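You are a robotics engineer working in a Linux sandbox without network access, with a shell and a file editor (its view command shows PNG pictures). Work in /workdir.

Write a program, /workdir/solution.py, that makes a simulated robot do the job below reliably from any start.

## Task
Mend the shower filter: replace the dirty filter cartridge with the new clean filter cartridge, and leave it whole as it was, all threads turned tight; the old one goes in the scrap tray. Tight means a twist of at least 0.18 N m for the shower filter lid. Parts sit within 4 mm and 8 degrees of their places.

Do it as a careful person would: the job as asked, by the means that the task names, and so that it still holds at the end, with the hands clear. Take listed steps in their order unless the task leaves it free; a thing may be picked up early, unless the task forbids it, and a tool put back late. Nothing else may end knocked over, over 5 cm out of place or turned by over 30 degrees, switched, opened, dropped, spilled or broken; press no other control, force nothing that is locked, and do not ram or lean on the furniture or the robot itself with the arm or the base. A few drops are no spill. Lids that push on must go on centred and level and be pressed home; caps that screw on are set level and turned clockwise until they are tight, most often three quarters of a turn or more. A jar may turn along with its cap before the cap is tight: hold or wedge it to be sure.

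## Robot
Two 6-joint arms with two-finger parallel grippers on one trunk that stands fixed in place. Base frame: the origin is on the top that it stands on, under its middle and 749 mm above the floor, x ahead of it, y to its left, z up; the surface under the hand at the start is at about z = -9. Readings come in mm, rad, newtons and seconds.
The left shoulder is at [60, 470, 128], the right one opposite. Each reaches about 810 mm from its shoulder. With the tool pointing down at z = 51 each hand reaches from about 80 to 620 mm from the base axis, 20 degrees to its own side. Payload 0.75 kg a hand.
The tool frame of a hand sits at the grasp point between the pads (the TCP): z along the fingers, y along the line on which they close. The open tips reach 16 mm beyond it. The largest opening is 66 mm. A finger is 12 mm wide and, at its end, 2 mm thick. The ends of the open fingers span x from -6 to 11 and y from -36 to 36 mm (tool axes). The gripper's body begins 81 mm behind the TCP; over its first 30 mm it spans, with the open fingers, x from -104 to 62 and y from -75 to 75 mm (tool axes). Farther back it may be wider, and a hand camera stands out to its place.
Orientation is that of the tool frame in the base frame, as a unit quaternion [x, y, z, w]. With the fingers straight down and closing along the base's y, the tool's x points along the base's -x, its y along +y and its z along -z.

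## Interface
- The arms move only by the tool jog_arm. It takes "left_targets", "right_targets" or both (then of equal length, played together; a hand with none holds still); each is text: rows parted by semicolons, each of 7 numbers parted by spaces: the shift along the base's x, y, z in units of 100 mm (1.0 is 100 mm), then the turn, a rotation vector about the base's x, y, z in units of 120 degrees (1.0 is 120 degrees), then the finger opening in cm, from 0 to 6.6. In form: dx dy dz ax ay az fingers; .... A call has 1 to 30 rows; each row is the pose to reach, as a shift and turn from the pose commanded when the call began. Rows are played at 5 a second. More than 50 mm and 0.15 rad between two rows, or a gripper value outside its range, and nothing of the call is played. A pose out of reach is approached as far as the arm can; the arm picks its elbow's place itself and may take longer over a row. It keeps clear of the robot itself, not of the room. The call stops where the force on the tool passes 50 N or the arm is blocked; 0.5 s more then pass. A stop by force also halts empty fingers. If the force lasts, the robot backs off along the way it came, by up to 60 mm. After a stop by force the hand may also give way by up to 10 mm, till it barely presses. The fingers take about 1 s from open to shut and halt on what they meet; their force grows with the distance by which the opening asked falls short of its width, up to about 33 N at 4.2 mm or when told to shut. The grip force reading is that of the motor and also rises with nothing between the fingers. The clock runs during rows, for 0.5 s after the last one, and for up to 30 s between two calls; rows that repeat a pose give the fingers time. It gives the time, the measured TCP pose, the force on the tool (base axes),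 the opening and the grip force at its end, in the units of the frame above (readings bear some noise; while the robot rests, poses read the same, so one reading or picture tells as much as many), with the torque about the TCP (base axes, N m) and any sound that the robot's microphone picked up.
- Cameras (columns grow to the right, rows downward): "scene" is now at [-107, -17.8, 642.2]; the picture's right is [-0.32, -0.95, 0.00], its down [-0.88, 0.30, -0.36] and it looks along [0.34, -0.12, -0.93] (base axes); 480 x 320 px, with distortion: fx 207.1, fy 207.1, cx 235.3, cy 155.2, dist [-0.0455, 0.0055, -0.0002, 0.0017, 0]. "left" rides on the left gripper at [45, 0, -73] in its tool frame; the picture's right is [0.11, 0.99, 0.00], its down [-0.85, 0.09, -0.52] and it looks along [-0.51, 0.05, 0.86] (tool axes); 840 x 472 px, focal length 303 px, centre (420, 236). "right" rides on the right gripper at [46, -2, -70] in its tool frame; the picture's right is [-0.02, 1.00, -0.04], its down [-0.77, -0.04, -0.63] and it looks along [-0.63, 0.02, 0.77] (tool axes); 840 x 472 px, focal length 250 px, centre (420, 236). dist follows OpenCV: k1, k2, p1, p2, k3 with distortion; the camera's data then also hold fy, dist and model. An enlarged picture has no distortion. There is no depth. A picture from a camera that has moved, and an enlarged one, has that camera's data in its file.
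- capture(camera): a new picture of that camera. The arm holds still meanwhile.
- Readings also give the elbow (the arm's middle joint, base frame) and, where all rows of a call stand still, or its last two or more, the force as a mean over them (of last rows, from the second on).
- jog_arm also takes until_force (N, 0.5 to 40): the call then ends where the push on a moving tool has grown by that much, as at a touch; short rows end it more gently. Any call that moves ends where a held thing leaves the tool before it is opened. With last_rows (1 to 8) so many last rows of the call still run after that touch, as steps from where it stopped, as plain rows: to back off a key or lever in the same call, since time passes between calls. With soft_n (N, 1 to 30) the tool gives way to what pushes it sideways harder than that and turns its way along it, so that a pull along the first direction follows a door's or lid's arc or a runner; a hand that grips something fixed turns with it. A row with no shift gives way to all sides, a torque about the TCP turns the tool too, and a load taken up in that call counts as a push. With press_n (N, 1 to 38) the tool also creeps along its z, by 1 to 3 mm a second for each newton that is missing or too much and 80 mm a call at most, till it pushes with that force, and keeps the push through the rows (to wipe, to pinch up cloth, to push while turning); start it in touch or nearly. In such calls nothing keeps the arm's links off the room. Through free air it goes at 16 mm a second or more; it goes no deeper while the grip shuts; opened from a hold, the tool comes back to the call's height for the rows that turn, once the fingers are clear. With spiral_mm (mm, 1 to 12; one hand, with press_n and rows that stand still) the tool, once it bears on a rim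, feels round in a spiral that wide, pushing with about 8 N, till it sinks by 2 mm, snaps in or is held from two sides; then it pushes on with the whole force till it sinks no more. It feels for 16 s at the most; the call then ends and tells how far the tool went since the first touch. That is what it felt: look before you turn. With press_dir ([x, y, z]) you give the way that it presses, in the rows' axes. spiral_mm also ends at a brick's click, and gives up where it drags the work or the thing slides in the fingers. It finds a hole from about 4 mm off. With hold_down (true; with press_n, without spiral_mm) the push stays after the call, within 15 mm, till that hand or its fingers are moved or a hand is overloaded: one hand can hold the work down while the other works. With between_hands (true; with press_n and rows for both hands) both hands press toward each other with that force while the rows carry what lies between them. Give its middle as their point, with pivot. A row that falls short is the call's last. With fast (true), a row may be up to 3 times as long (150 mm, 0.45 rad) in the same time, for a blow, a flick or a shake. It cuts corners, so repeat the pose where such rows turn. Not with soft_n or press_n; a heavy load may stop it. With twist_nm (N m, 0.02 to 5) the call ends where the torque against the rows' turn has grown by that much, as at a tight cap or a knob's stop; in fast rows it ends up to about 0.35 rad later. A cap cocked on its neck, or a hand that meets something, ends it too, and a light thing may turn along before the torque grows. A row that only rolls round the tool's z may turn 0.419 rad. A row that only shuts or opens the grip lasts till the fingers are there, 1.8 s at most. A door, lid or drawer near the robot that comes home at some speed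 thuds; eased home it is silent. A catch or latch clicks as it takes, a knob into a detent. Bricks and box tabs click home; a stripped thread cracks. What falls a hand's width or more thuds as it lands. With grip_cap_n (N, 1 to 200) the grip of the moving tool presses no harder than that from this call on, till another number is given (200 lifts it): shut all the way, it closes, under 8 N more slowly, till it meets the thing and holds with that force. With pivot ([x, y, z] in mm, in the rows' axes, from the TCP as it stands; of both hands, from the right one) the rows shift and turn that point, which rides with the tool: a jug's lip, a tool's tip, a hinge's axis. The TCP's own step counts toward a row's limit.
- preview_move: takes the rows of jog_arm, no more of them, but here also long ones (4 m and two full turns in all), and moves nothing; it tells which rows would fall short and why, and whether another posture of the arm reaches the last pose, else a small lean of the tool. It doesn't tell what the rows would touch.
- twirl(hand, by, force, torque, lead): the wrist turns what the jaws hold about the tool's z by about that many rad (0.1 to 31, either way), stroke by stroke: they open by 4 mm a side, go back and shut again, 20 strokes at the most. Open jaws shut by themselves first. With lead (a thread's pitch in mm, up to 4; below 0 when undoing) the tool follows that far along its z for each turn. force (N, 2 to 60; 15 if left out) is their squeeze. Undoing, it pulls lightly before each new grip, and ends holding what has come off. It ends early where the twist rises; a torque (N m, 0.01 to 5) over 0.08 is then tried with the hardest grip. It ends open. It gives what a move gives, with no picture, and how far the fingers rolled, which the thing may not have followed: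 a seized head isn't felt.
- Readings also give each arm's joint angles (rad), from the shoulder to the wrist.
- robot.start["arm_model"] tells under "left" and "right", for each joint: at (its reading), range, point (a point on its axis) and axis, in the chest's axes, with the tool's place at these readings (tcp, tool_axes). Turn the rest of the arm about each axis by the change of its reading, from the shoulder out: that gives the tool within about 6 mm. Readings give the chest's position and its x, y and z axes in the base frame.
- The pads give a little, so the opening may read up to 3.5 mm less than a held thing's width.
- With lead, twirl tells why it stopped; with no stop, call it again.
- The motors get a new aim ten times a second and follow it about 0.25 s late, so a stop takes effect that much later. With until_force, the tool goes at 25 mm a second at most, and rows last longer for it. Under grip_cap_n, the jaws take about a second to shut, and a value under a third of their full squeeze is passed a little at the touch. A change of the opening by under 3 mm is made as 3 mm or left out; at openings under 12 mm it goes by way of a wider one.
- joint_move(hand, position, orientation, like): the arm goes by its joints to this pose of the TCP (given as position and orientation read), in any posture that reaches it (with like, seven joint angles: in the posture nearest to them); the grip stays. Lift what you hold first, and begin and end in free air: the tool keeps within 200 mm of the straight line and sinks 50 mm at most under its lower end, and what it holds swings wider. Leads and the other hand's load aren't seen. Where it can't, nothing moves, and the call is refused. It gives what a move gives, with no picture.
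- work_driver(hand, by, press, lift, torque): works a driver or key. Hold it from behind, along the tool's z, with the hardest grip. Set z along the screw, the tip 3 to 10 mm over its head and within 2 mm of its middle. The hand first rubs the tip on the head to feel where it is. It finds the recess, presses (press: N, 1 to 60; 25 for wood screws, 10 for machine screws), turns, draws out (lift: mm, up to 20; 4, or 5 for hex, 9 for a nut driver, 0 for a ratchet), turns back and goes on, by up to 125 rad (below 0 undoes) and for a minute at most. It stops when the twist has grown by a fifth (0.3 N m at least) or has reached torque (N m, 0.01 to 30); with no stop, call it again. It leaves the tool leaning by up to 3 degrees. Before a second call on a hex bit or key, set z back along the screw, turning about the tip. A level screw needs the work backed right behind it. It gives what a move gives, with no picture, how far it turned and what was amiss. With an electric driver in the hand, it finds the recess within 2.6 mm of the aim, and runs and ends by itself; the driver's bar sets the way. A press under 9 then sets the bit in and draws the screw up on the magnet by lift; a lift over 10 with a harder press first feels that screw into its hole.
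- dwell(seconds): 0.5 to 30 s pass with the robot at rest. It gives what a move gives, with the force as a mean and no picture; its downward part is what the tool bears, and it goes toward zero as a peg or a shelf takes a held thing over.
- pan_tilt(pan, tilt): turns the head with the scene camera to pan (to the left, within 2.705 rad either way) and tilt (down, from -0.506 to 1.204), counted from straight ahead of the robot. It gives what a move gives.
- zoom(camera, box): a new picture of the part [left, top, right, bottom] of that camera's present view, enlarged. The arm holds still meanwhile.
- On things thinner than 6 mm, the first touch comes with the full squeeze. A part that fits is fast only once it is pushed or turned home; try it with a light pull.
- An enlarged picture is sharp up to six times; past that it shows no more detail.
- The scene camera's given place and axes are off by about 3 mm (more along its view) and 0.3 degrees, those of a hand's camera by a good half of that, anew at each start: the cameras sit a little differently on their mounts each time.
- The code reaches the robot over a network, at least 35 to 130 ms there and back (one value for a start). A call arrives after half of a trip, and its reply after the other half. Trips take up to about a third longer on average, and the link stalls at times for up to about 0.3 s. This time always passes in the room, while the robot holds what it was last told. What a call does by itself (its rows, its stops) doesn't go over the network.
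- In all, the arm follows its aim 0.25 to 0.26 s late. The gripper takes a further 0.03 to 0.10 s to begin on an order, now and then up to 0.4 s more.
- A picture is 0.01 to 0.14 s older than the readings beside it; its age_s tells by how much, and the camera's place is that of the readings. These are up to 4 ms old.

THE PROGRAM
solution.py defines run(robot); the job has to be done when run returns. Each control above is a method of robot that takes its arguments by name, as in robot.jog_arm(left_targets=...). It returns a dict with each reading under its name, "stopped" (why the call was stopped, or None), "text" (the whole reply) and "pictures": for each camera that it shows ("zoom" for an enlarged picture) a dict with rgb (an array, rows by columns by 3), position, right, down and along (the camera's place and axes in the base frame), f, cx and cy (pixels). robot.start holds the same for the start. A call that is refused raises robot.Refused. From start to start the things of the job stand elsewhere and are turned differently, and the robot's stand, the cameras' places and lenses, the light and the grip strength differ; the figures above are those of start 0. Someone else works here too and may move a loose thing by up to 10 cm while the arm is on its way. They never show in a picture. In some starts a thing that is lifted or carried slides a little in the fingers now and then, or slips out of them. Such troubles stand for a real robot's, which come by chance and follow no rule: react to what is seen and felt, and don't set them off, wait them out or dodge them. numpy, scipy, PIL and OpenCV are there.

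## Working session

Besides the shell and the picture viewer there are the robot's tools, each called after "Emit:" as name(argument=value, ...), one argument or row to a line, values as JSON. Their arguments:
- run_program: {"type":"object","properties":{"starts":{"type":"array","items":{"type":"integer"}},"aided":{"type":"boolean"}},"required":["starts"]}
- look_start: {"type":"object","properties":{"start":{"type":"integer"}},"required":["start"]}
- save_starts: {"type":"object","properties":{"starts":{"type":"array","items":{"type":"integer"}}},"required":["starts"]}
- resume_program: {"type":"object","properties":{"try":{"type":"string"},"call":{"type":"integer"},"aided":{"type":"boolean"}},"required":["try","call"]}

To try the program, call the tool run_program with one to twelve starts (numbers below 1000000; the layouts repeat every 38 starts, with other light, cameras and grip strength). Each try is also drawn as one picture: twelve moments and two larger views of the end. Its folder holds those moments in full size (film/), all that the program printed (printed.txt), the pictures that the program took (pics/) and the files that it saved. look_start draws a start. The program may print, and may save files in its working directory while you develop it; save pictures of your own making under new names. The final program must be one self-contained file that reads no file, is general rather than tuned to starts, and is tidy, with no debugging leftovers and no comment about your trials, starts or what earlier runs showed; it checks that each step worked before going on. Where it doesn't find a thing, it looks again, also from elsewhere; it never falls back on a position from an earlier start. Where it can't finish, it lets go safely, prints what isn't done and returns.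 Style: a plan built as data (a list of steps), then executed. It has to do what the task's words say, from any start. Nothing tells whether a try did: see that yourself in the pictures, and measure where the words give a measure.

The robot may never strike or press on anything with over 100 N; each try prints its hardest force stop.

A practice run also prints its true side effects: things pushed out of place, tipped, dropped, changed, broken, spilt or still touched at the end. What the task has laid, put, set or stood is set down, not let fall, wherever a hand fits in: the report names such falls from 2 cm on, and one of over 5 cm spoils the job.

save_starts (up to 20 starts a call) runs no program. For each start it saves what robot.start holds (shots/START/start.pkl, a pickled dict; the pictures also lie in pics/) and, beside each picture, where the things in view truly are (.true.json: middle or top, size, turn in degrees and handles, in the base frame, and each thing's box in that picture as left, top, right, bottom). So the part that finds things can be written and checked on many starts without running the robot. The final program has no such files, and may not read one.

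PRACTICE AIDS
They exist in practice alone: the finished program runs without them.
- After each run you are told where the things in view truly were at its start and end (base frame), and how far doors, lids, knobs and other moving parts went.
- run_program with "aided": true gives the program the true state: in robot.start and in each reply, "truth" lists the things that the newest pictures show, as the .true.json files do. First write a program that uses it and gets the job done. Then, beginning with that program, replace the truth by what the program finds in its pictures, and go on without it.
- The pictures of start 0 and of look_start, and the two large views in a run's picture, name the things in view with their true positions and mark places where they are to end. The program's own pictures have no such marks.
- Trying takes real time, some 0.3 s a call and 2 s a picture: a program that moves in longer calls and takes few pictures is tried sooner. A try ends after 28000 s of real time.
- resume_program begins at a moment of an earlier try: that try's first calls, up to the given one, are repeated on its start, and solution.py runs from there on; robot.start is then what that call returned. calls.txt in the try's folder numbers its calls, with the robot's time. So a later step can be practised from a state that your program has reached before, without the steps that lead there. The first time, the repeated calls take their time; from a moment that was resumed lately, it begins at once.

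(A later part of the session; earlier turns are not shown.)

View /workdir/dev/m0.png

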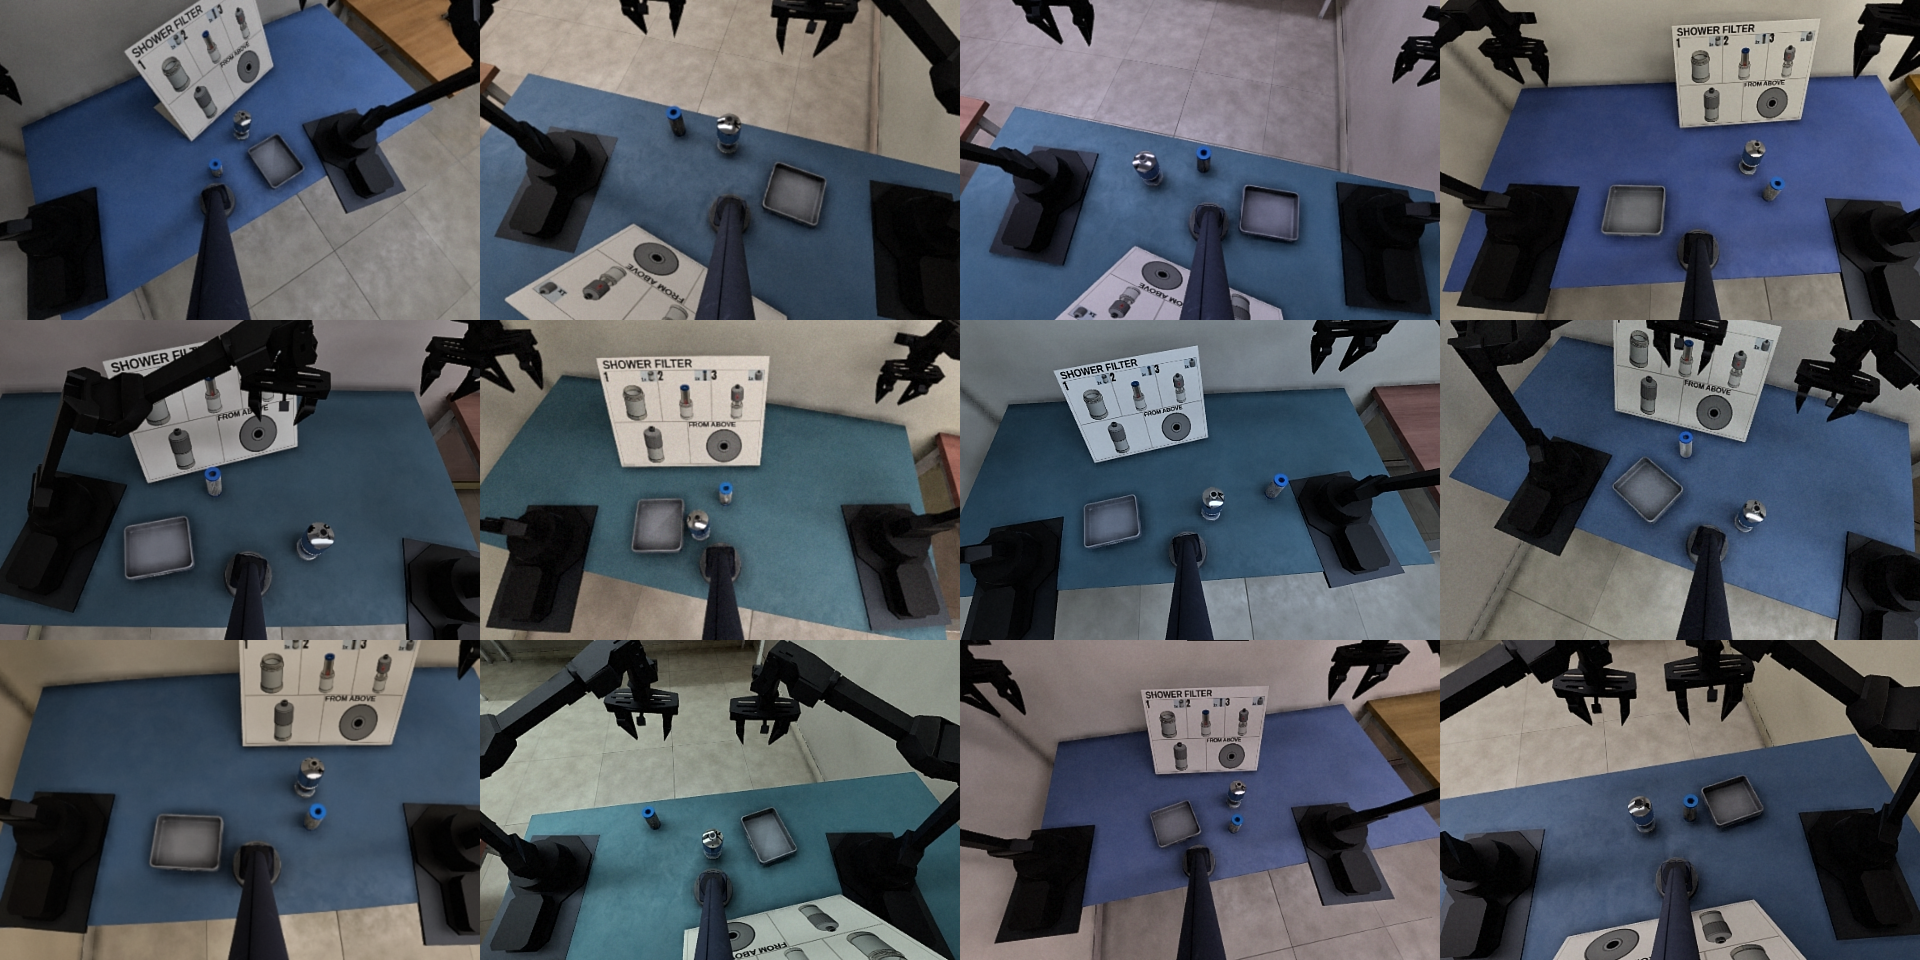

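View /workdir/dev/m12.png

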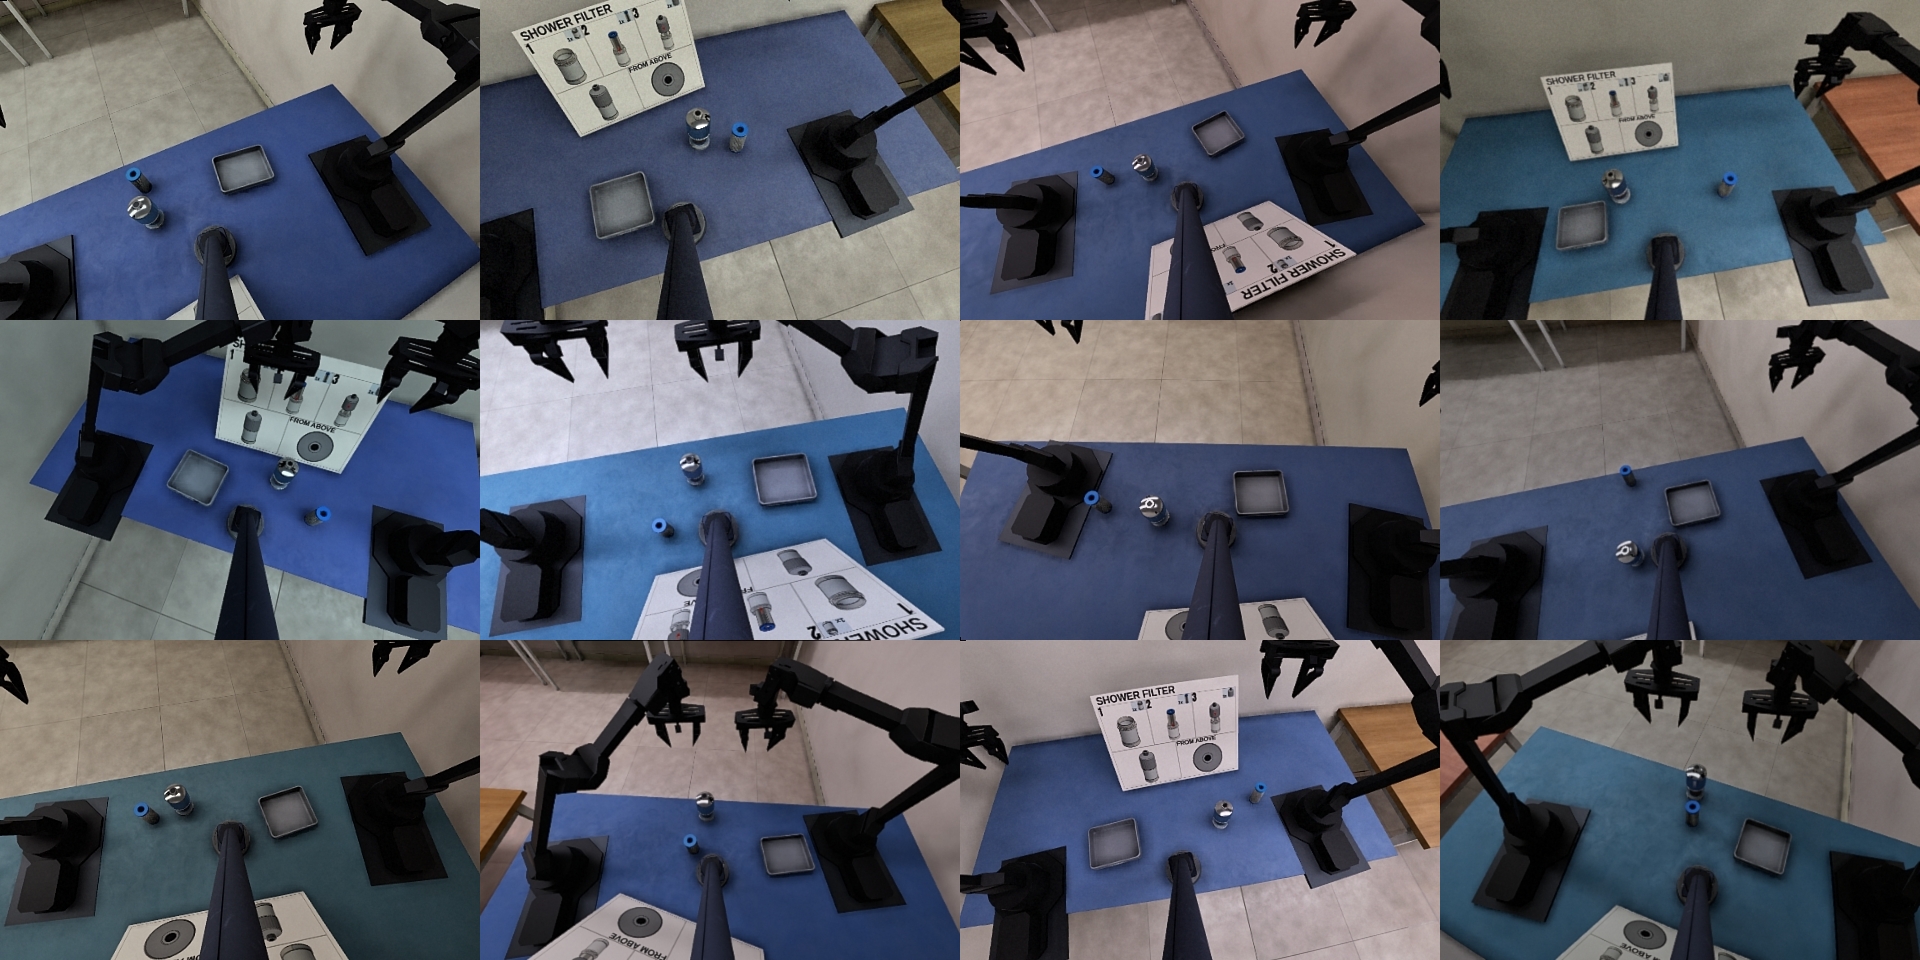

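View /workdir/dev/m24.png

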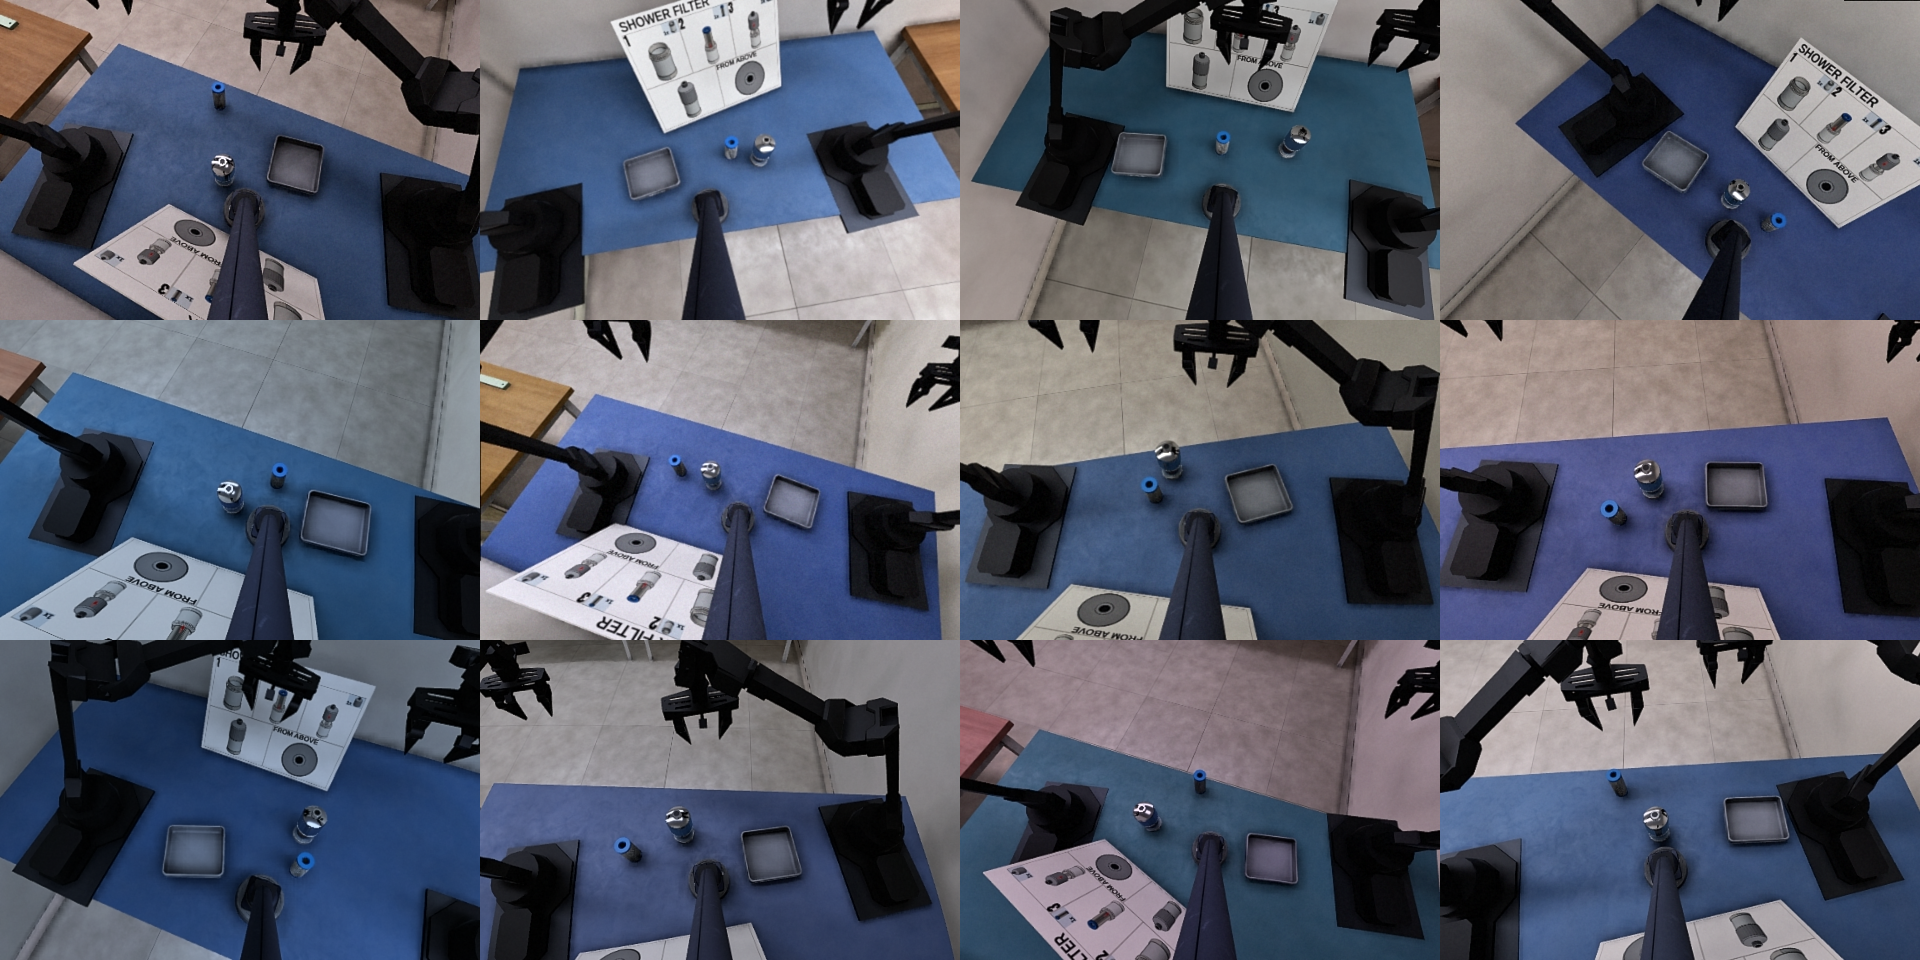

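```bash
cd /workdir && cat > solution.py <<'E'
import numpy as np, pickle
def run(robot):
    print(robot.start['truth'])
    print([a for a in dir(robot) if not a.startswith('_')])
    T={t['name']:t for t in robot.start['truth'] if 'centre' in t}
    p=robot.start['pictures']['scene']
    def proj(X):
        d=np.array(X)-p['position']; z=d@p['along']
        return p['cx']+p['f']*(d@p['right'])/z, p['cy']+p['f']*(d@p['down'])/z
    for n,h in (('shower filter housing',27),('clean filter cartridge',27),('leaflet',80),('scrap tray',45)):
        if n not in T: continue
        c=np.array(T[n]['centre'])
        if 'hous' in n: c[2]+=30
        u,v=proj(c)
        r=robot.zoom(camera='scene',box=[int(u-1.5*h),max(0,int(v-h)),int(u+1.5*h),int(v+h)])
        z=r['pictures']['zoom']
        print(r['text'],{k:(v if k!='rgb' else v.shape) for k,v in z.items()}, r.get('truth'))
    r=robot.zoom(camera='scene',box=[0,0,480,320]); print(r['text'], r['pictures']['zoom']['rgb'].shape)
    r=robot.zoom(camera='right',box=[400,0,840,360]); print(r['text'], r['pictures']['zoom']['rgb'].shape)
    r=robot.capture(camera='right'); print(r)
    r=robot.jog_arm(right_targets='0 0 0.1 0 0 0 6.6'); print(r['text'], list(r['pictures']), r.get('truth'))
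    r=robot.preview_move(right_targets='0 0 9 0 0 0 6.6'); print(r)
E
```

```text
(no output)
```

Emit:
run_program(
  starts=[0],
  aided=true,
)

```text
start 0: the program ran to its end; ended at 1 s after 9 calls; force stops 0; side effects: none; picture: runs/004_start0/film.png
truly, at the start (base frame, mm): shower filter housing middle [200.0, -145.0, 27.0], turned -102.0 degrees; clean filter cartridge middle [92.0, -26.0, 35.0], turned -13.0 degrees; shower filter lid middle [200.0, -145.0, 87.0], turned -151.0 degrees; scrap tray top [68.0, -215.0, -5.0], turned 13.0 degrees; leaflet middle [427.0, -119.0, 133.0], turned -60.0 degrees; scrap tray middle [68.0, -215.0, 6.0], turned 13.0 degrees
truly, at the end (base frame, mm): shower filter housing middle [200.0, -145.0, 27.0], turned -102.0 degrees; clean filter cartridge middle [92.0, -26.0, 35.0], turned -13.0 degrees; shower filter lid middle [200.0, -145.0, 87.0], turned -151.0 degrees; dirty filter cartridge middle [200.0, -145.0, 48.0], turned -102.0 degrees; scrap tray top [68.0, -215.0, -5.0], turned 13.0 degrees; leaflet middle [427.0, -119.0, 133.0], turned -60.0 degrees; scrap tray middle [68.0, -215.0, 6.0], turned 13.0 degrees
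352.8]
right_orientation: [0.001, 1.0, -0.006, -0.011]
right_ft_force: [-5.4, -3.0, -7.3]
right_wrist_torque: [0.05, -0.06, 0.02]
right_gripper_width: 66.0
right_grip_force: 0.0
right_joint angles: [0.463, -0.202, 0.0, 1.367, 0.0, 2.004, 0.463]
right_elbow: [58.0, -471.0, 434.0]
right joints allow a turn about the tool's z of: [2.443, -3.491]
chest position: [-0.1, -0.2, 128.0]
chest axes: [[1.0, 0.0, 0.0], [0.0, 1.0, 0.0], [0.0, 0.0, 1.0]]
head pan, tilt: [-0.325, 1.201] [] [{'name': 'shower filter housing', 'centre': [200.0, -145.0, 27.0], 'size': [52.0, 52.0, 73.0], 'yaw': -102.0, 'tilt': 0, 'foot_top_z': [-9.0, 64.0]}, {'name': 'clean filter cartridge', 'centre': [92.0, -26.0, 35.0], 'size': [35.0, 35.0, 89.0], 'yaw': -13.0, 'tilt': 0, 'foot_top_z': [-9.0, 80.0]}, {'name': 'shower filter lid', 'centre': [200.0, -145.0, 87.0], 'size': [53.0, 53.0, 65.0], 'yaw': -151.0, 'tilt': 0, 'foot_top_z': [54.0, 120.0]}, {'name': 'scrap tray', 'top': [68.0, -215.0, -5.0], 'size': [139.0, 113.0], 'yaw': 13.0}, {'name': 'leaflet', 'centre': [427.0, -119.0, 133.0], 'size': [451.0, 207.0, 285.0], 'yaw': -60.0, 'tilt': 0, 'foot_top_z': [-9.0, 276.0]}, {'name': 'scrap tray', 'centre': [68.0, -215.0, 6.0], 'size': [151.0, 125.0, 30.0], 'yaw': 13.0, 'tilt': 0, 'foot_top_z': [-9.0, 20.0]}]
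{'stopped': None, 'text': 'right hand would fall short: row 1 (row 1: joint 5 at its end (1 is at the shoulder); short by 852.0 mm and 0.0 rad; no clear posture reaches the last pose from here)', 'right hand would fall short': 'row 1 (row 1: joint 5 at its end (1 is at the shoulder); short by 852.0 mm and 0.0 rad; no clear posture reaches the last pose from here)', 'truth': [{'name': 'shower filter housing', 'centre': [200.0, -145.0, 27.0], 'size': [52.0, 52.0, 73.0], 'yaw': -102.0, 'tilt': 0, 'foot_top_z': [-9.0, 64.0]}, {'name': 'clean filter cartridge', 'centre': [92.0, -26.0, 35.0], 'size': [35.0, 35.0, 89.0], 'yaw': -13.0, 'tilt': 0, 'foot_top_z': [-9.0, 80.0]}, {'name': 'shower filter lid', 'centre': [200.0, -145.0, 87.0], 'size': [53.0, 53.0, 65.0], 'yaw': -151.0, 'tilt': 0, 'foot_top_z': [54.0, 120.0]}, {'name': 'scrap tray', 'top': [68.0, -215.0, -5.0], 'size': [139.0, 113.0], 'yaw': 13.0}, {'name': 'leaflet', 'centre': [427.0, -119.0, 133.0], 'size': [451.0, 207.0, 285.0], 'yaw': -60.0, 'tilt': 0, 'foot_top_z': [-9.0, 276.0]}, {'name': 'scrap tray', 'centre': [68.0, -215.0, 6.0], 'size': [151.0, 125.0, 30.0], 'yaw': 13.0, 'tilt': 0, 'foot_top_z': [-9.0, 20.0]}], 'pictures': {}}
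```

```bash
cd /workdir && ls -R runs/004_start0 | head -50; cut -c1-420 runs/004_start0/printed.txt | head -60; cat runs/004_start0/calls.txt
```

```text
runs/004_start0:
calls.txt
film
film.png
pics
printed.txt
solution.py

runs/004_start0/film:
00_0s.png
01_0s.png
02_0s.png
03_0s.png
04_0s.png
05_0s.png
06_1s.png
07_1s.png
08_1s.png
09_1s.png
10_1s.png
11_1s.png

runs/004_start0/pics:
000_left.json
000_left.png
000_right.json
000_right.png
000_scene.json
000_scene.png
001_zoom.json
001_zoom.png
002_zoom.json
002_zoom.png
003_zoom.json
003_zoom.png
004_zoom.json
004_zoom.png
005_zoom.json
005_zoom.png
006_zoom.json
006_zoom.png
007_right.json
007_right.png
[{'name': 'shower filter housing', 'centre': [200.0, -145.0, 27.0], 'size': [52.0, 52.0, 73.0], 'yaw': -102.0, 'tilt': 0, 'foot_top_z': [-9.0, 64.0]}, {'name': 'clean filter cartridge', 'centre': [92.0, -26.0, 35.0], 'size': [35.0, 35.0, 89.0], 'yaw': -13.0, 'tilt': 0, 'foot_top_z': [-9.0, 80.0]}, {'name': 'shower filter lid', 'centre': [200.0, -145.0, 87.0], 'size': [53.0, 53.0, 65.0], 'yaw': -151.0, 'tilt': 0, 'foo
['Refused', 'start']
5.89 times; it has an f, cx and cy of its own {'position': array([-107. ,  -17.8,  642.2]), 'right': array([-0.3192, -0.9477,  0.    ]), 'down': array([-0.8833,  0.2975, -0.3624]), 'along': array([ 0.3434, -0.1157, -0.932 ]), 'f': 1219.4, 'cx': 203.5, 'cy': 338.5, 'age_s': 0.089, 'rgb': (320, 480, 3)} [{'name': 'shower filter housing', 'centre': [200.0, -145.0, 27.0], 'size': [52.0, 52.0, 73.0], 'yaw': -102.0, 'tilt'
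5.89 times; it has an f, cx and cy of its own {'position': array([-107. ,  -17.8,  642.2]), 'right': array([-0.3192, -0.9477,  0.    ]), 'down': array([-0.8833,  0.2975, -0.3624]), 'along': array([ 0.3434, -0.1157, -0.932 ]), 'f': 1219.4, 'cx': 351.8, 'cy': 83.9, 'age_s': 0.083, 'rgb': (320, 480, 3)} [{'name': 'shower filter housing', 'centre': [200.0, -145.0, 27.0], 'size': [52.0, 52.0, 73.0], 'yaw': -102.0, 'tilt':
1.92 times; it has an f, cx and cy of its own {'position': array([-107. ,  -17.8,  642.2]), 'right': array([-0.3192, -0.9477,  0.    ]), 'down': array([-0.8833,  0.2975, -0.3624]), 'along': array([ 0.3434, -0.1157, -0.932 ]), 'f': 397.0, 'cx': 289.0, 'cy': 333.4, 'age_s': 0.11, 'rgb': (320, 480, 3)} [{'name': 'shower filter housing', 'centre': [200.0, -145.0, 27.0], 'size': [52.0, 52.0, 73.0], 'yaw': -102.0, 'tilt': 
3.51 times; it has an f, cx and cy of its own {'position': array([-107. ,  -17.8,  642.2]), 'right': array([-0.3192, -0.9477,  0.    ]), 'down': array([-0.8833,  0.2975, -0.3624]), 'along': array([ 0.3434, -0.1157, -0.932 ]), 'f': 727.5, 'cx': 100.2, 'cy': 142.6, 'age_s': 0.113, 'rgb': (320, 480, 3)} [{'name': 'shower filter housing', 'centre': [200.0, -145.0, 27.0], 'size': [52.0, 52.0, 73.0], 'yaw': -102.0, 'tilt':
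0.92 times; it has an f, cx and cy of its own (320, 480, 3)
1.31 times; it has an f, cx and cy of its own (472, 840, 3)
{'stopped': None, 'text': 'taken', 'taken': '', 'truth': [{'name': 'shower filter housing', 'centre': [200.0, -145.0, 27.0], 'size': [52.0, 52.0, 73.0], 'yaw': -102.0, 'tilt': 0, 'foot_top_z': [-9.0, 64.0]}, {'name': 'clean filter cartridge', 'centre': [92.0, -26.0, 35.0], 'size': [35.0, 35.0, 89.0], 'yaw': -13.0, 'tilt': 0, 'foot_top_z': [-9.0, 80.0]}, {'name': 'shower filter lid', 'centre': [200.0, -145.0, 87.0], '
        [ 97, 132, 188],
        [ 96, 132, 188],
        ...,
        [ 43,  69, 108],
        [ 42,  69, 109],
        [ 43,  70, 110]],

       [[ 97, 132, 189],
        [ 99, 132, 190],
        [ 99, 131, 190],
        ...,
        [ 46,  73, 113],
        [ 43,  70, 110],
        [ 47,  73, 112]],

       [[ 97, 132, 189],
        [ 98, 132, 189],
        [100, 134, 191],
        ...,
        [ 42,  72, 111],
        [ 44,  73, 112],
        [ 48,  74, 114]],

       ...,

       [[  4,   4,   5],
        [  4,   4,   5],
        [  4,   4,   4],
        ...,
        [  5,   3,   4],
        [  5,   4,   5],
        [  5,   4,   3]],

       [[  5,   7,   7],
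        [  5,   6,   6],
        [  4,   5,   5],
        ...,
        [  6,   4,   6],
        [  4,   3,   4],
        [  2,   3,   2]],

       [[  5,   6,   6],
        [  5,   5,   4],
        [  5,   7,   5],
        ...,
        [  4,   4,   5],
        [  4,   4,   4],
        [  3,   4,   2]]], shape=(472, 840, 3), dtype=uint8)}}}
t: 1.3
left_position: [394.0, 468.3, 201.6]
left_orientation: [0.001, 1.0, 0.002, -0.01]
1 0.1 s zoom
2 0.1 s zoom
3 0.2 s zoom
4 0.3 s zoom
5 0.3 s zoom
6 0.4 s zoom
7 0.5 s capture
8 1.3 s jog_arm
9 1.3 s preview_move
```

```bash
cd /workdir && cat > dev/mont.py <<'E'
import sys
from PIL import Image, ImageDraw
# usage: mont.py out cols width files...
out,cols,w=sys.argv[1],int(sys.argv[2]),int(sys.argv[3]); fs=sys.argv[4:]
ims=[Image.open(f).convert('RGB') for f in fs]
ims=[i.resize((w,int(i.height*w/i.width)),Image.LANCZOS) for i in ims]
h=max(i.height for i in ims); rows=(len(ims)+cols-1)//cols
M=Image.new('RGB',(cols*w,rows*h))
for k,i in enumerate(ims):
    ImageDraw.Draw(i).text((2,2),'/'.join(fs[k].split('/')[-3::2]),fill=(255,255,0))
    M.paste(i,(w*(k%cols),h*(k//cols)))
M.save(out)
E
python3 dev/mont.py dev/v.png 2 800 runs/004_start0/pics/00[1234]_zoom.png
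```

```text
(no output)
```

View /workdir/dev/v.png

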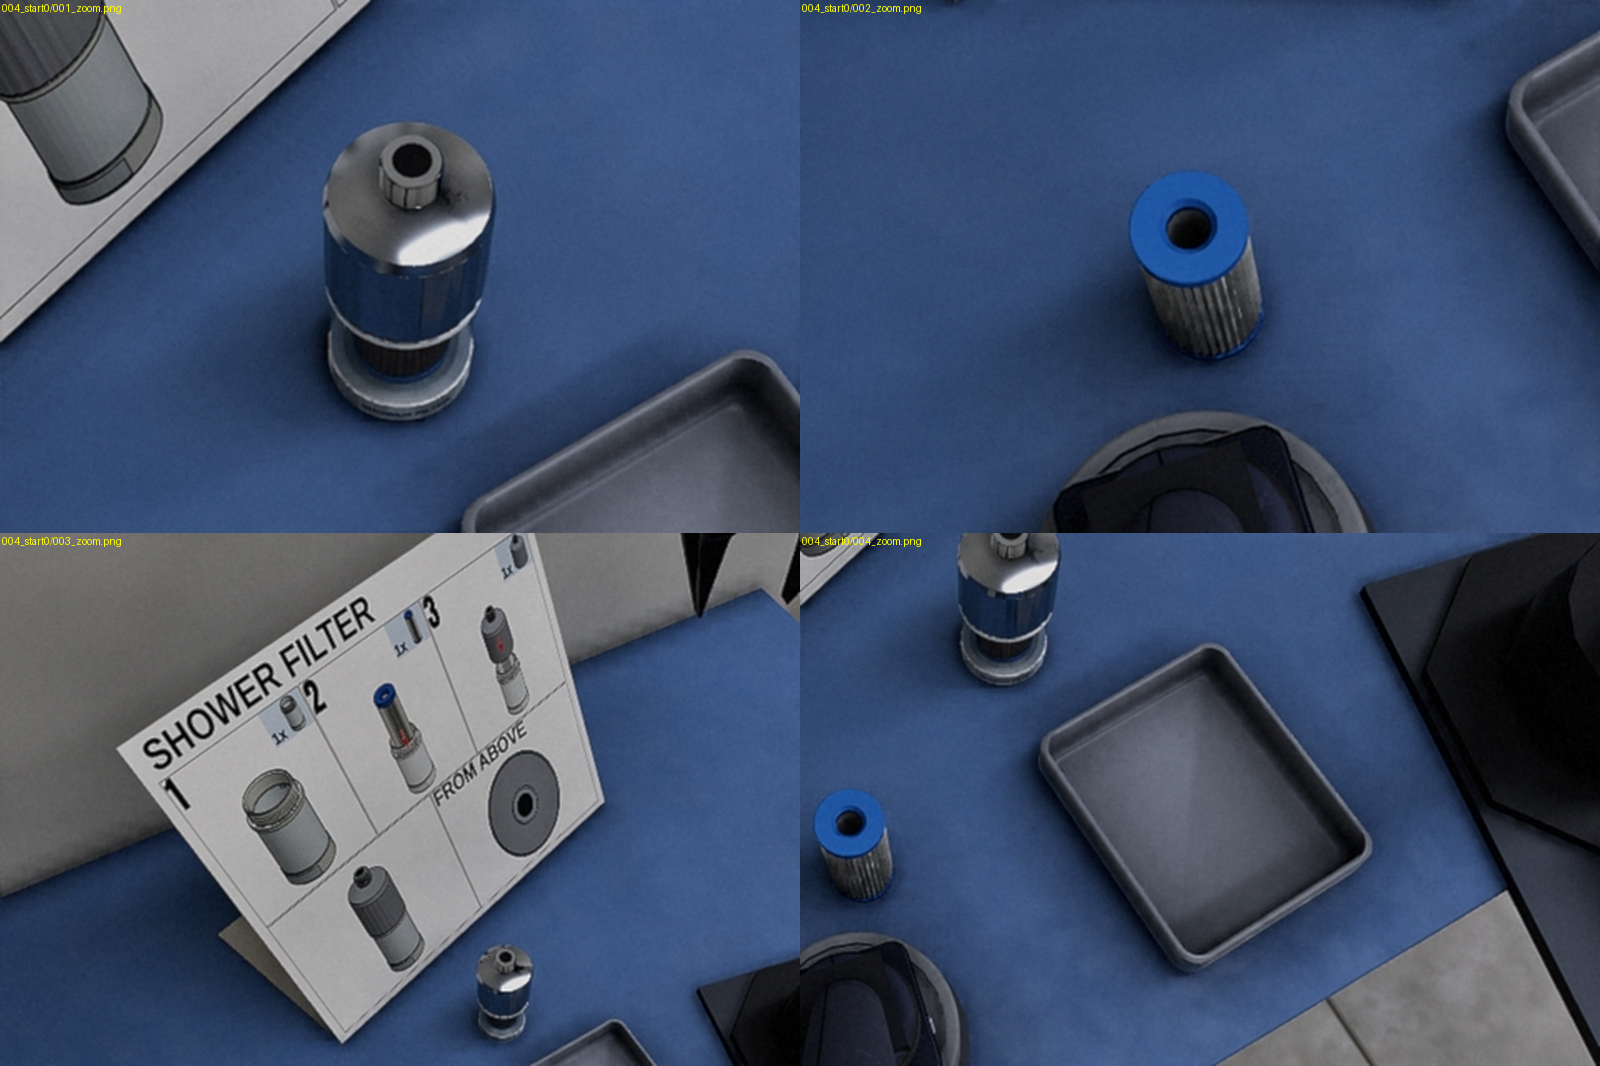

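View /workdir/runs/004_start0/film.png

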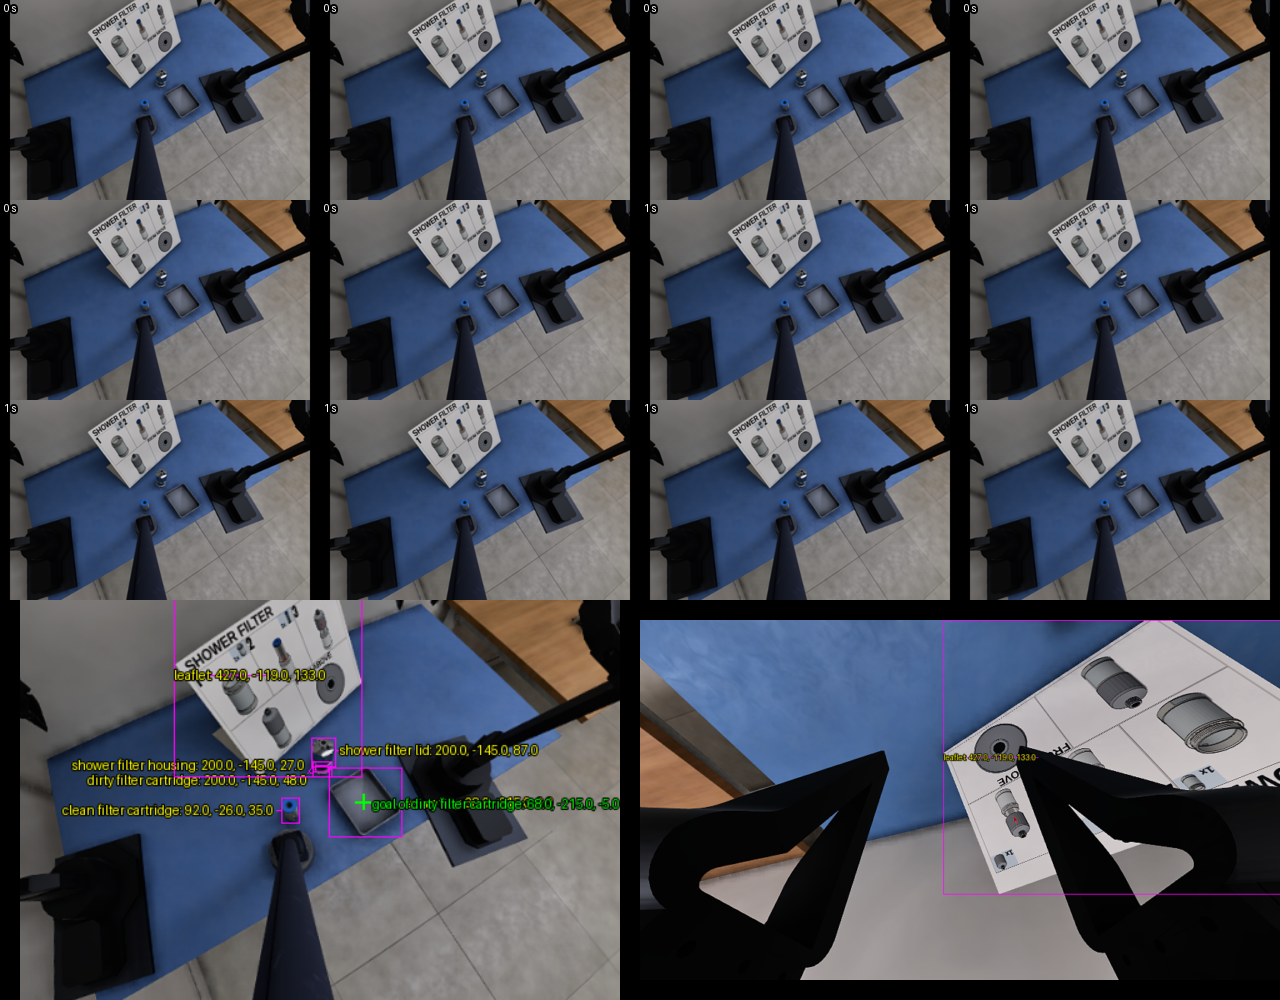

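```bash
cd /workdir && cat > dev/base.py <<'E'
import numpy as np, pickle, math
from scipy.spatial.transform import Rotation as Rot
def tool(az,pitch,roll=0):
    R0=np.array([[0,0,1],[0,1,0],[-1,0,0.]])
    return Rot.from_euler('ZYX',[az,pitch,roll],degrees=True).as_matrix()@R0
class B:
    def __init__(s,robot):
        s.r=robot; s.last=robot.start; s.log=[]; s.g={'left':6.6,'right':6.6}; s.n=0
    def pose(s,h): return np.array(s.last[h+'_position']),Rot.from_quat(s.last[h+'_orientation']).as_matrix()
    def call(s,name,**k):
        r=getattr(s.r,name)(**k); s.n+=1
        if 't' in r: s.last=r
        s.log.append((name,k,r,{a:b for a,b in s.last.items() if a!='pictures'}))
        return r
    def rel(s,h,d,w=(0,0,0),g=None,v=30,hold=1,**k):
        d=np.array(d,float); w=np.array(w,float)
        if g is not None: s.g[h]=g
        n=max(1,math.ceil(np.linalg.norm(d)/v),math.ceil(np.linalg.norm(w)/0.13))
        if n+hold>30:
            r=s.rel(h,d/2,w/2,v=v,hold=0,**k)
            return r if r['stopped'] else s.rel(h,d/2,w/2,v=v,hold=hold,**k)
        rows=[' '.join('%.5f'%x for x in [*(d*min(1,i/n)/100),*(w*min(1,i/n)/math.radians(120)),s.g[h]]) for i in range(1,n+1+hold)]
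        r=s.call('jog_arm',**{h+'_targets':';'.join(rows)},**k)
        ex={a:b for a,b in r.items() if a not in s.r.start and 'allow' not in a and 'mean' not in a}
        if r['stopped'] or ex: print(s.n,'stopped',r['stopped'],ex)
        return r
    def go(s,h,p,R,it=1,**k):
        for i in range(it):
            p0,R0=s.pose(h)
            r=s.rel(h,np.array(p)-p0,Rot.from_matrix(R@R0.T).as_rotvec(),**k)
        p0,R0=s.pose(h)
        print(s.n,h,'go',np.round(p,1),'err',np.round(p0-p,1),np.round(Rot.from_matrix(R0@R.T).as_rotvec(degrees=True),1),'F',r[h+'_ft_force'],r[h+'_wrist_torque'],'w',r[h+'_gripper_width'])
        return r
    def zoom_at(s,X,half):
        p=s.scene
        d=np.array(X)-p['position']; z=d@p['along']
        u,v=p['cx']+p['f']*(d@p['right'])/z, p['cy']+p['f']*(d@p['down'])/z
        u=np.clip(u,1.5*half,480-1.5*half); v=np.clip(v,half,320-half)
        return s.call('zoom',camera='scene',box=[int(u-1.5*half),int(v-half),int(u+1.5*half),int(v+half)])
    def save(s): pickle.dump((s.r.start,s.log),open('log.pkl','wb'))
E
cat dev/base.py > solution.py; cat >> solution.py <<'E'
def run(robot):
    b=B(robot)
    b.call('pan_tilt',pan=0,tilt=1.1)
    b.scene=b.call('capture',camera='scene')['pictures']['scene']
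    for v in (20,90,160,230):
        for u in (70,175,280):
            b.call('zoom',camera='scene',box=[u,v,u+120,v+80])
    for h,sg in (('right',1),('left',-1)):
        P=[((220,-300,250),46,90,0),((200,-145,220),66,90,0),((200,-145,220),66,90,60),((200,-145,220),66,90,120),((200,-145,220),66,90,160),((200,-145,220),66,90,60),((200,-145,220),66,90,0),
           ((200,-145,220),66,90,-60),((200,-145,220),66,90,-120),((200,-145,170),66,90,0),((180,-10,200),75,90,0),((180,-10,200),75,70,0),((180,-10,200),75,45,0),((180,-10,200),75,20,0),((180,100,200),78,20,0),((180,120,200),78,50,0),
           ((140,-220,120),72,90,0),((140,-220,120),72,90,70),((250,-330,120),36,90,0),((300,-400,250),10,90,0)]
        for p,az,pi,ro in P:
            if p[2]<130 and b.pose(h)[0][2]>150: b.go(h,(p[0],p[1]*sg,220),tool(az*sg,pi,ro*sg))
            if p[0]==250: b.rel(h,(0,-sg*60,60))
            b.go(h,(p[0],p[1]*sg,p[2]),tool(az*sg,pi,ro*sg))
            b.call('capture',camera=h)
            pp,R=b.pose(h)
            b.zoom_at(pp-60*R[:,2],70)
    b.save()
E
```

```text
(no output)
```

Emit:
run_program(
  starts=[0],
  aided=true,
)

```text
start 0: the program ran to its end; ended at 107 s after 138 calls; force stops 0; side effects: none; picture: runs/005_start0/film.png
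truly, at the start (base frame, mm): shower filter housing middle [200.0, -145.0, 27.0], turned -102.0 degrees; clean filter cartridge middle [92.0, -26.0, 35.0], turned -13.0 degrees; shower filter lid middle [200.0, -145.0, 87.0], turned -151.0 degrees; scrap tray top [68.0, -215.0, -5.0], turned 13.0 degrees; leaflet middle [427.0, -119.0, 133.0], turned -60.0 degrees; scrap tray middle [68.0, -215.0, 6.0], turned 13.0 degrees
truly, at the end (base frame, mm): shower filter housing middle [200.0, -145.0, 27.0], turned -102.0 degrees; clean filter cartridge middle [92.0, -26.0, 35.0], turned -13.0 degrees; shower filter lid middle [200.0, -145.0, 87.0], turned -151.0 degrees; dirty filter cartridge middle [200.0, -145.0, 48.0], turned -102.0 degrees; scrap tray top [68.0, -215.0, -5.0], turned 13.0 degrees; leaflet middle [427.0, -119.0, 133.0], turned -60.0 degrees; scrap tray middle [68.0, -215.0, 6.0], turned 13.0 degrees
 [-0.5  2.7  5.9] [ 1.1  0.6 -0.1] F [-1.2, 0.9, 3.7] [-0.12, 0.04, -0.05] w 66.0
74 right go [ 300 -400  250] err [-4.6  0.1 -5.3] [-0.   0.5  0.4] F [-6.1, -0.3, -5.6] [0.08, -0.07, 0.07] w 66.0
77 left go [220 300 250] err [ 1.1  2.5 -0.9] [ 0.3  0.5 -0.2] F [1.0, 1.0, -3.3] [-0.03, -0.06, -0.11] w 66.0
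80 left go [200 145 220] err [-1.2  1.1 -0.5] [-0.3 -0.1  0.9] F [-2.3, 6.5, -3.7] [0.04, -0.06, 0.11] w 66.0
83 left go [200 145 220] err [ 1.5 -1.1  0.6] [ 1.1 -0.7 -0.9] F [-1.7, 7.3, -3.7] [-0.09, 0.01, -0.13] w 66.0
86 left go [200 145 220] err [ 1.2 -1.5  0.5] [ 1.  -0.7 -0.1] F [0.7, 0.1, -0.6] [-0.14, 0.02, -0.16] w 66.0
89 left go [200 145 220] err [ 0.8 -1.6 -1.6] [ 1.1 -0.5  0.1] F [4.6, -6.8, 2.4] [0.03, -0.06, -0.13] w 66.0
92 left go [200 145 220] err [-4.7  1.2 -0.8] [0.8 1.9 0. ] F [-1.3, 1.2, -3.3] [-0.06, -0.07, 0.14] w 66.0
95 left go [200 145 220] err [-0.4  1.6  0.9] [0.7 1.5 0.1] F [-3.1, 3.4, -2.3] [0.11, 0.01, 0.11] w 66.0
98 left go [200 145 220] err [ 0.3 -0.7  0.8] [-0.1  1.6  0.1] F [-2.8, 3.2, -1.5] [0.12, 0.01, 0.09] w 66.0
101 left go [200 145 220] err [ 1.9 -0.1  0.7] [0.1 1.4 0.3] F [-1.9, 1.5, -0.6] [0.14, -0.02, 0.13] w 66.0
104 left go [200 145 170] err [ 1.9 -0.2  4.6] [ 1.5 -0.7 -0.5] F [1.5, -1.3, 3.3] [0.06, 0.09, -0.07] w 66.0
107 left go [180  10 200] err [-0.2  3.8 -8.6] [1.4 0.3 0.8] F [-3.0, 11.1, -4.0] [-0.07, -0.04, 0.08] w 66.0
110 left go [180  10 200] err [ 1.2 -4.7 -4.3] [ 0.5  0.1 -0.2] F [2.7, -10.2, 1.7] [0.14, 0.0, 0.06] w 66.0
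113 left go [180  10 200] err [0.2 1.1 1.8] [ 0.1 -0.2 -0.2] F [2.9, -9.5, 1.3] [0.12, 0.13, 0.07] w 66.0
116 left go [180  10 200] err [-1.8 -1.1  5.7] [-0.8 -0.7 -0.1] F [0.5, -3.0, 2.4] [0.18, 0.0, -0.02] w 66.0
119 left go [ 180 -100  200] err [ 2.7  2.9 -7.4] [0.  0.1 0.3] F [-1.6, 8.0, -1.3] [-0.17, -0.09, -0.05] w 66.0
122 left go [ 180 -120  200] err [-0.1 -1.9  1.3] [0.2 0.5 0.1] F [-2.8, 12.1, -3.3] [-0.12, -0.05, 0.08] w 66.0
125 left go [140 220 220] err [-2.9 -0.5  9.1] [-0.8 -0.1 -0.4] F [1.0, -7.1, 3.0] [-0.08, 0.03, 0.09] w 66.0
126 left go [140 220 120] err [ 0.2 -0.1  0.9] [-0.5 -0.1 -0.2] F [-0.8, -1.6, 3.1] [0.09, 0.05, 0.11] w 66.0
129 left go [140 220 120] err [-0.3  2.9 -1.4] [ 0.8 -0.   0.2] F [1.5, 1.9, -0.5] [-0.08, 0.06, -0.1] w 66.0
133 left go [250 330 120] err [0.1 0.6 2.9] [-0.6  0.4  0.3] F [-0.1, -0.6, 2.4] [0.06, 0.05, 0.07] w 66.0
136 left go [300 400 250] err [-1.3 -4.5 -5.2] [-0.2  0.5 -0.9] F [-5.5, 0.5, -4.3] [-0.07, -0.06, -0.05] w 66.0
```

```bash
cd /workdir; ls runs/005_start0; ls runs/005_start0/pics | grep png | tr '\n' ' '; head -24 runs/005_start0/printed.txt; cd runs/005_start0/pics; python3 ../../../dev/mont.py /workdir/dev/v.png 4 480 $(ls *zoom.png | sed -n '13,32p')
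```

```text
calls.txt
film
film.png
log.pkl
pics
printed.txt
solution.py
000_left.png 000_right.png 000_scene.png 002_scene.png 003_zoom.png 004_zoom.png 005_zoom.png 006_zoom.png 007_zoom.png 008_zoom.png 009_zoom.png 010_zoom.png 011_zoom.png 012_zoom.png 013_zoom.png 014_zoom.png 016_right.png 017_zoom.png 020_right.png 021_zoom.png 023_right.png 024_zoom.png 027_right.png 028_zoom.png 030_right.png 031_zoom.png 034_right.png 035_zoom.png 037_right.png 038_zoom.png 041_right.png 042_zoom.png 044_right.png 045_zoom.png 048_right.png 049_zoom.png 051_right.png 052_zoom.png 054_right.png 055_zoom.png 058_right.png 059_zoom.png 061_right.png 062_zoom.png 064_right.png 065_zoom.png 068_right.png 069_zoom.png 072_right.png 073_zoom.png 076_right.png 077_zoom.png 081_right.png 082_zoom.png 084_right.png 085_zoom.png 087_left.png 088_zoom.png 091_left.png 092_zoom.png 094_left.png 095_zoom.png 098_left.png 099_zoom.png 101_left.png 102_zoom.png 105_left.png 106_zoom.png 108_left.png 109_zoom.png 112_left.png 113_zoom.png 115_left.png 116_zoom.png 119_left.png 120_zoom.png 122_left.png 123_zoom.png 125_left.png 126_zoom.png 129_left.png 130_zoom.png 132_left.png 133_zoom.png 135_left.png 136_zoom.png 139_left.png 140_zoom.png 143_left.png 144_zoom.png 147_left.png 148_zoom.png 152_left.png 153_zoom.png 155_left.png 156_zoom.png 15 right go [ 220 -300  250] err [ 1.3  0.6 -0.4] [ 0.2  0.3 -0.9] F [5.0, 3.1, 4.5] [-0.11, 0.03, -0.09] w 66.0
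18 right go [ 200 -145  220] err [-1.8 -5.4 -4.5] [-0.4  0.3  0.3] F [-2.5, -7.0, -3.9] [-0.14, 0.01, -0.09] w 66.0
21 right go [ 200 -145  220] err [0.3 1.2 2.5] [-1.  -0.9  0.7] F [-3.0, -7.7, -5.2] [0.14, -0.02, 0.08] w 66.0
24 right go [ 200 -145  220] err [1.1 2.4 1.5] [-1.  -0.9 -0.1] F [0.9, -0.5, 0.2] [0.03, 0.05, 0.11] w 66.0
27 right go [ 200 -145  220] err [-0.5  1.6 -3.1] [-0.7 -0.6  0.4] F [2.9, 7.9, 3.0] [-0.12, 0.04, 0.11] w 66.0
30 right go [ 200 -145  220] err [-3.8 -2.3  0.2] [-1.2  1.8 -0.3] F [-3.1, -5.8, -4.6] [0.07, -0.02, -0.09] w 66.0
33 right go [ 200 -145  220] err [0.6 0.6 1.2] [-0.   1.3 -0.4] F [-2.0, -2.2, -2.1] [-0.01, -0.02, -0.1] w 66.0
36 right go [ 200 -145  220] err [1.2 0.9 1.2] [-0.   1.2 -0.1] F [-0.8, 0.3, 1.5] [-0.09, 0.11, -0.1] w 66.0
39 right go [ 200 -145  220] err [ 2.  -0.1 -0.6] [-0.2  1.1 -0. ] F [2.0, 5.0, 2.5] [-0.06, 0.11, -0.1] w 66.0
42 right go [ 200 -145  170] err [ 0.6 -0.8  5.2] [-1.5 -0.4  0.5] F [1.8, 1.0, 3.4] [-0.02, -0.02, 0.1] w 66.0
45 right go [180 -10 200] err [ 0.5 -2.2 -9.6] [-0.9  0.3 -0.5] F [-3.1, -13.0, -4.0] [-0.03, 0.09, -0.03] w 66.0
48 right go [180 -10 200] err [ 0.9  3.8 -3.3] [-0.4 -0.  -0. ] F [2.5, 9.6, 3.2] [-0.11, 0.07, -0.06] w 66.0
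51 right go [180 -10 200] err [ 0.  -0.3  0.4] [ 0.2 -0.1  0.2] F [2.9, 9.5, 1.0] [-0.14, 0.08, 0.01] w 66.0
54 right go [180 -10 200] err [-1.  -0.6  6.8] [ 0.7 -0.2 -0. ] F [2.0, 3.2, 2.9] [-0.15, 0.05, 0.01] w 66.0
57 right go [180 100 200] err [-1.  -5.8 -5.5] [-0.5 -0.2 -0.1] F [-2.4, -9.6, -0.9] [0.12, -0.02, -0.02] w 66.0
60 right go [180 120 200] err [ 0.8  2.9 -4.3] [0.  0.2 0.2] F [-1.3, -13.7, -3.6] [0.1, 0.02, 0.02] w 66.0
63 right go [ 140 -220  220] err [-2.6  7.8 11.9] [ 0.5 -0.2  0. ] F [0.2, 6.9, 3.1] [0.08, -0.05, -0.12] w 66.0
64 right go [ 140 -220  120] err [-2.5 -3.2  4.1] [ 0.5 -0.2  0.2] F [-0.2, 1.4, 3.0] [-0.11, -0.02, -0.06] w 66.0
67 right go [ 140 -220  120] err [ 1.2 -2.8 -2.3] [-0.5 -0.2  0.9] F [-2.0, -0.8, 1.4] [0.03, -0.07, 0.13] w 66.0
71 right go [ 250 -330  120] err [-0.5  2.7  5.9] [ 1.1  0.6 -0.1] F [-1.2, 0.9, 3.7] [-0.12, 0.04, -0.05] w 66.0
74 right go [ 300 -400  250] err [-4.6  0.1 -5.3] [-0.   0.5  0.4] F [-6.1, -0.3, -5.6] [0.08, -0.07, 0.07] w 66.0
77 left go [220 300 250] err [ 1.1  2.5 -0.9] [ 0.3  0.5 -0.2] F [1.0, 1.0, -3.3] [-0.03, -0.06, -0.11] w 66.0
80 left go [200 145 220] err [-1.2  1.1 -0.5] [-0.3 -0.1  0.9] F [-2.3, 6.5, -3.7] [0.04, -0.06, 0.11] w 66.0
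83 left go [200 145 220] err [ 1.5 -1.1  0.6] [ 1.1 -0.7 -0.9] F [-1.7, 7.3, -3.7] [-0.09, 0.01, -0.13] w 66.0
```

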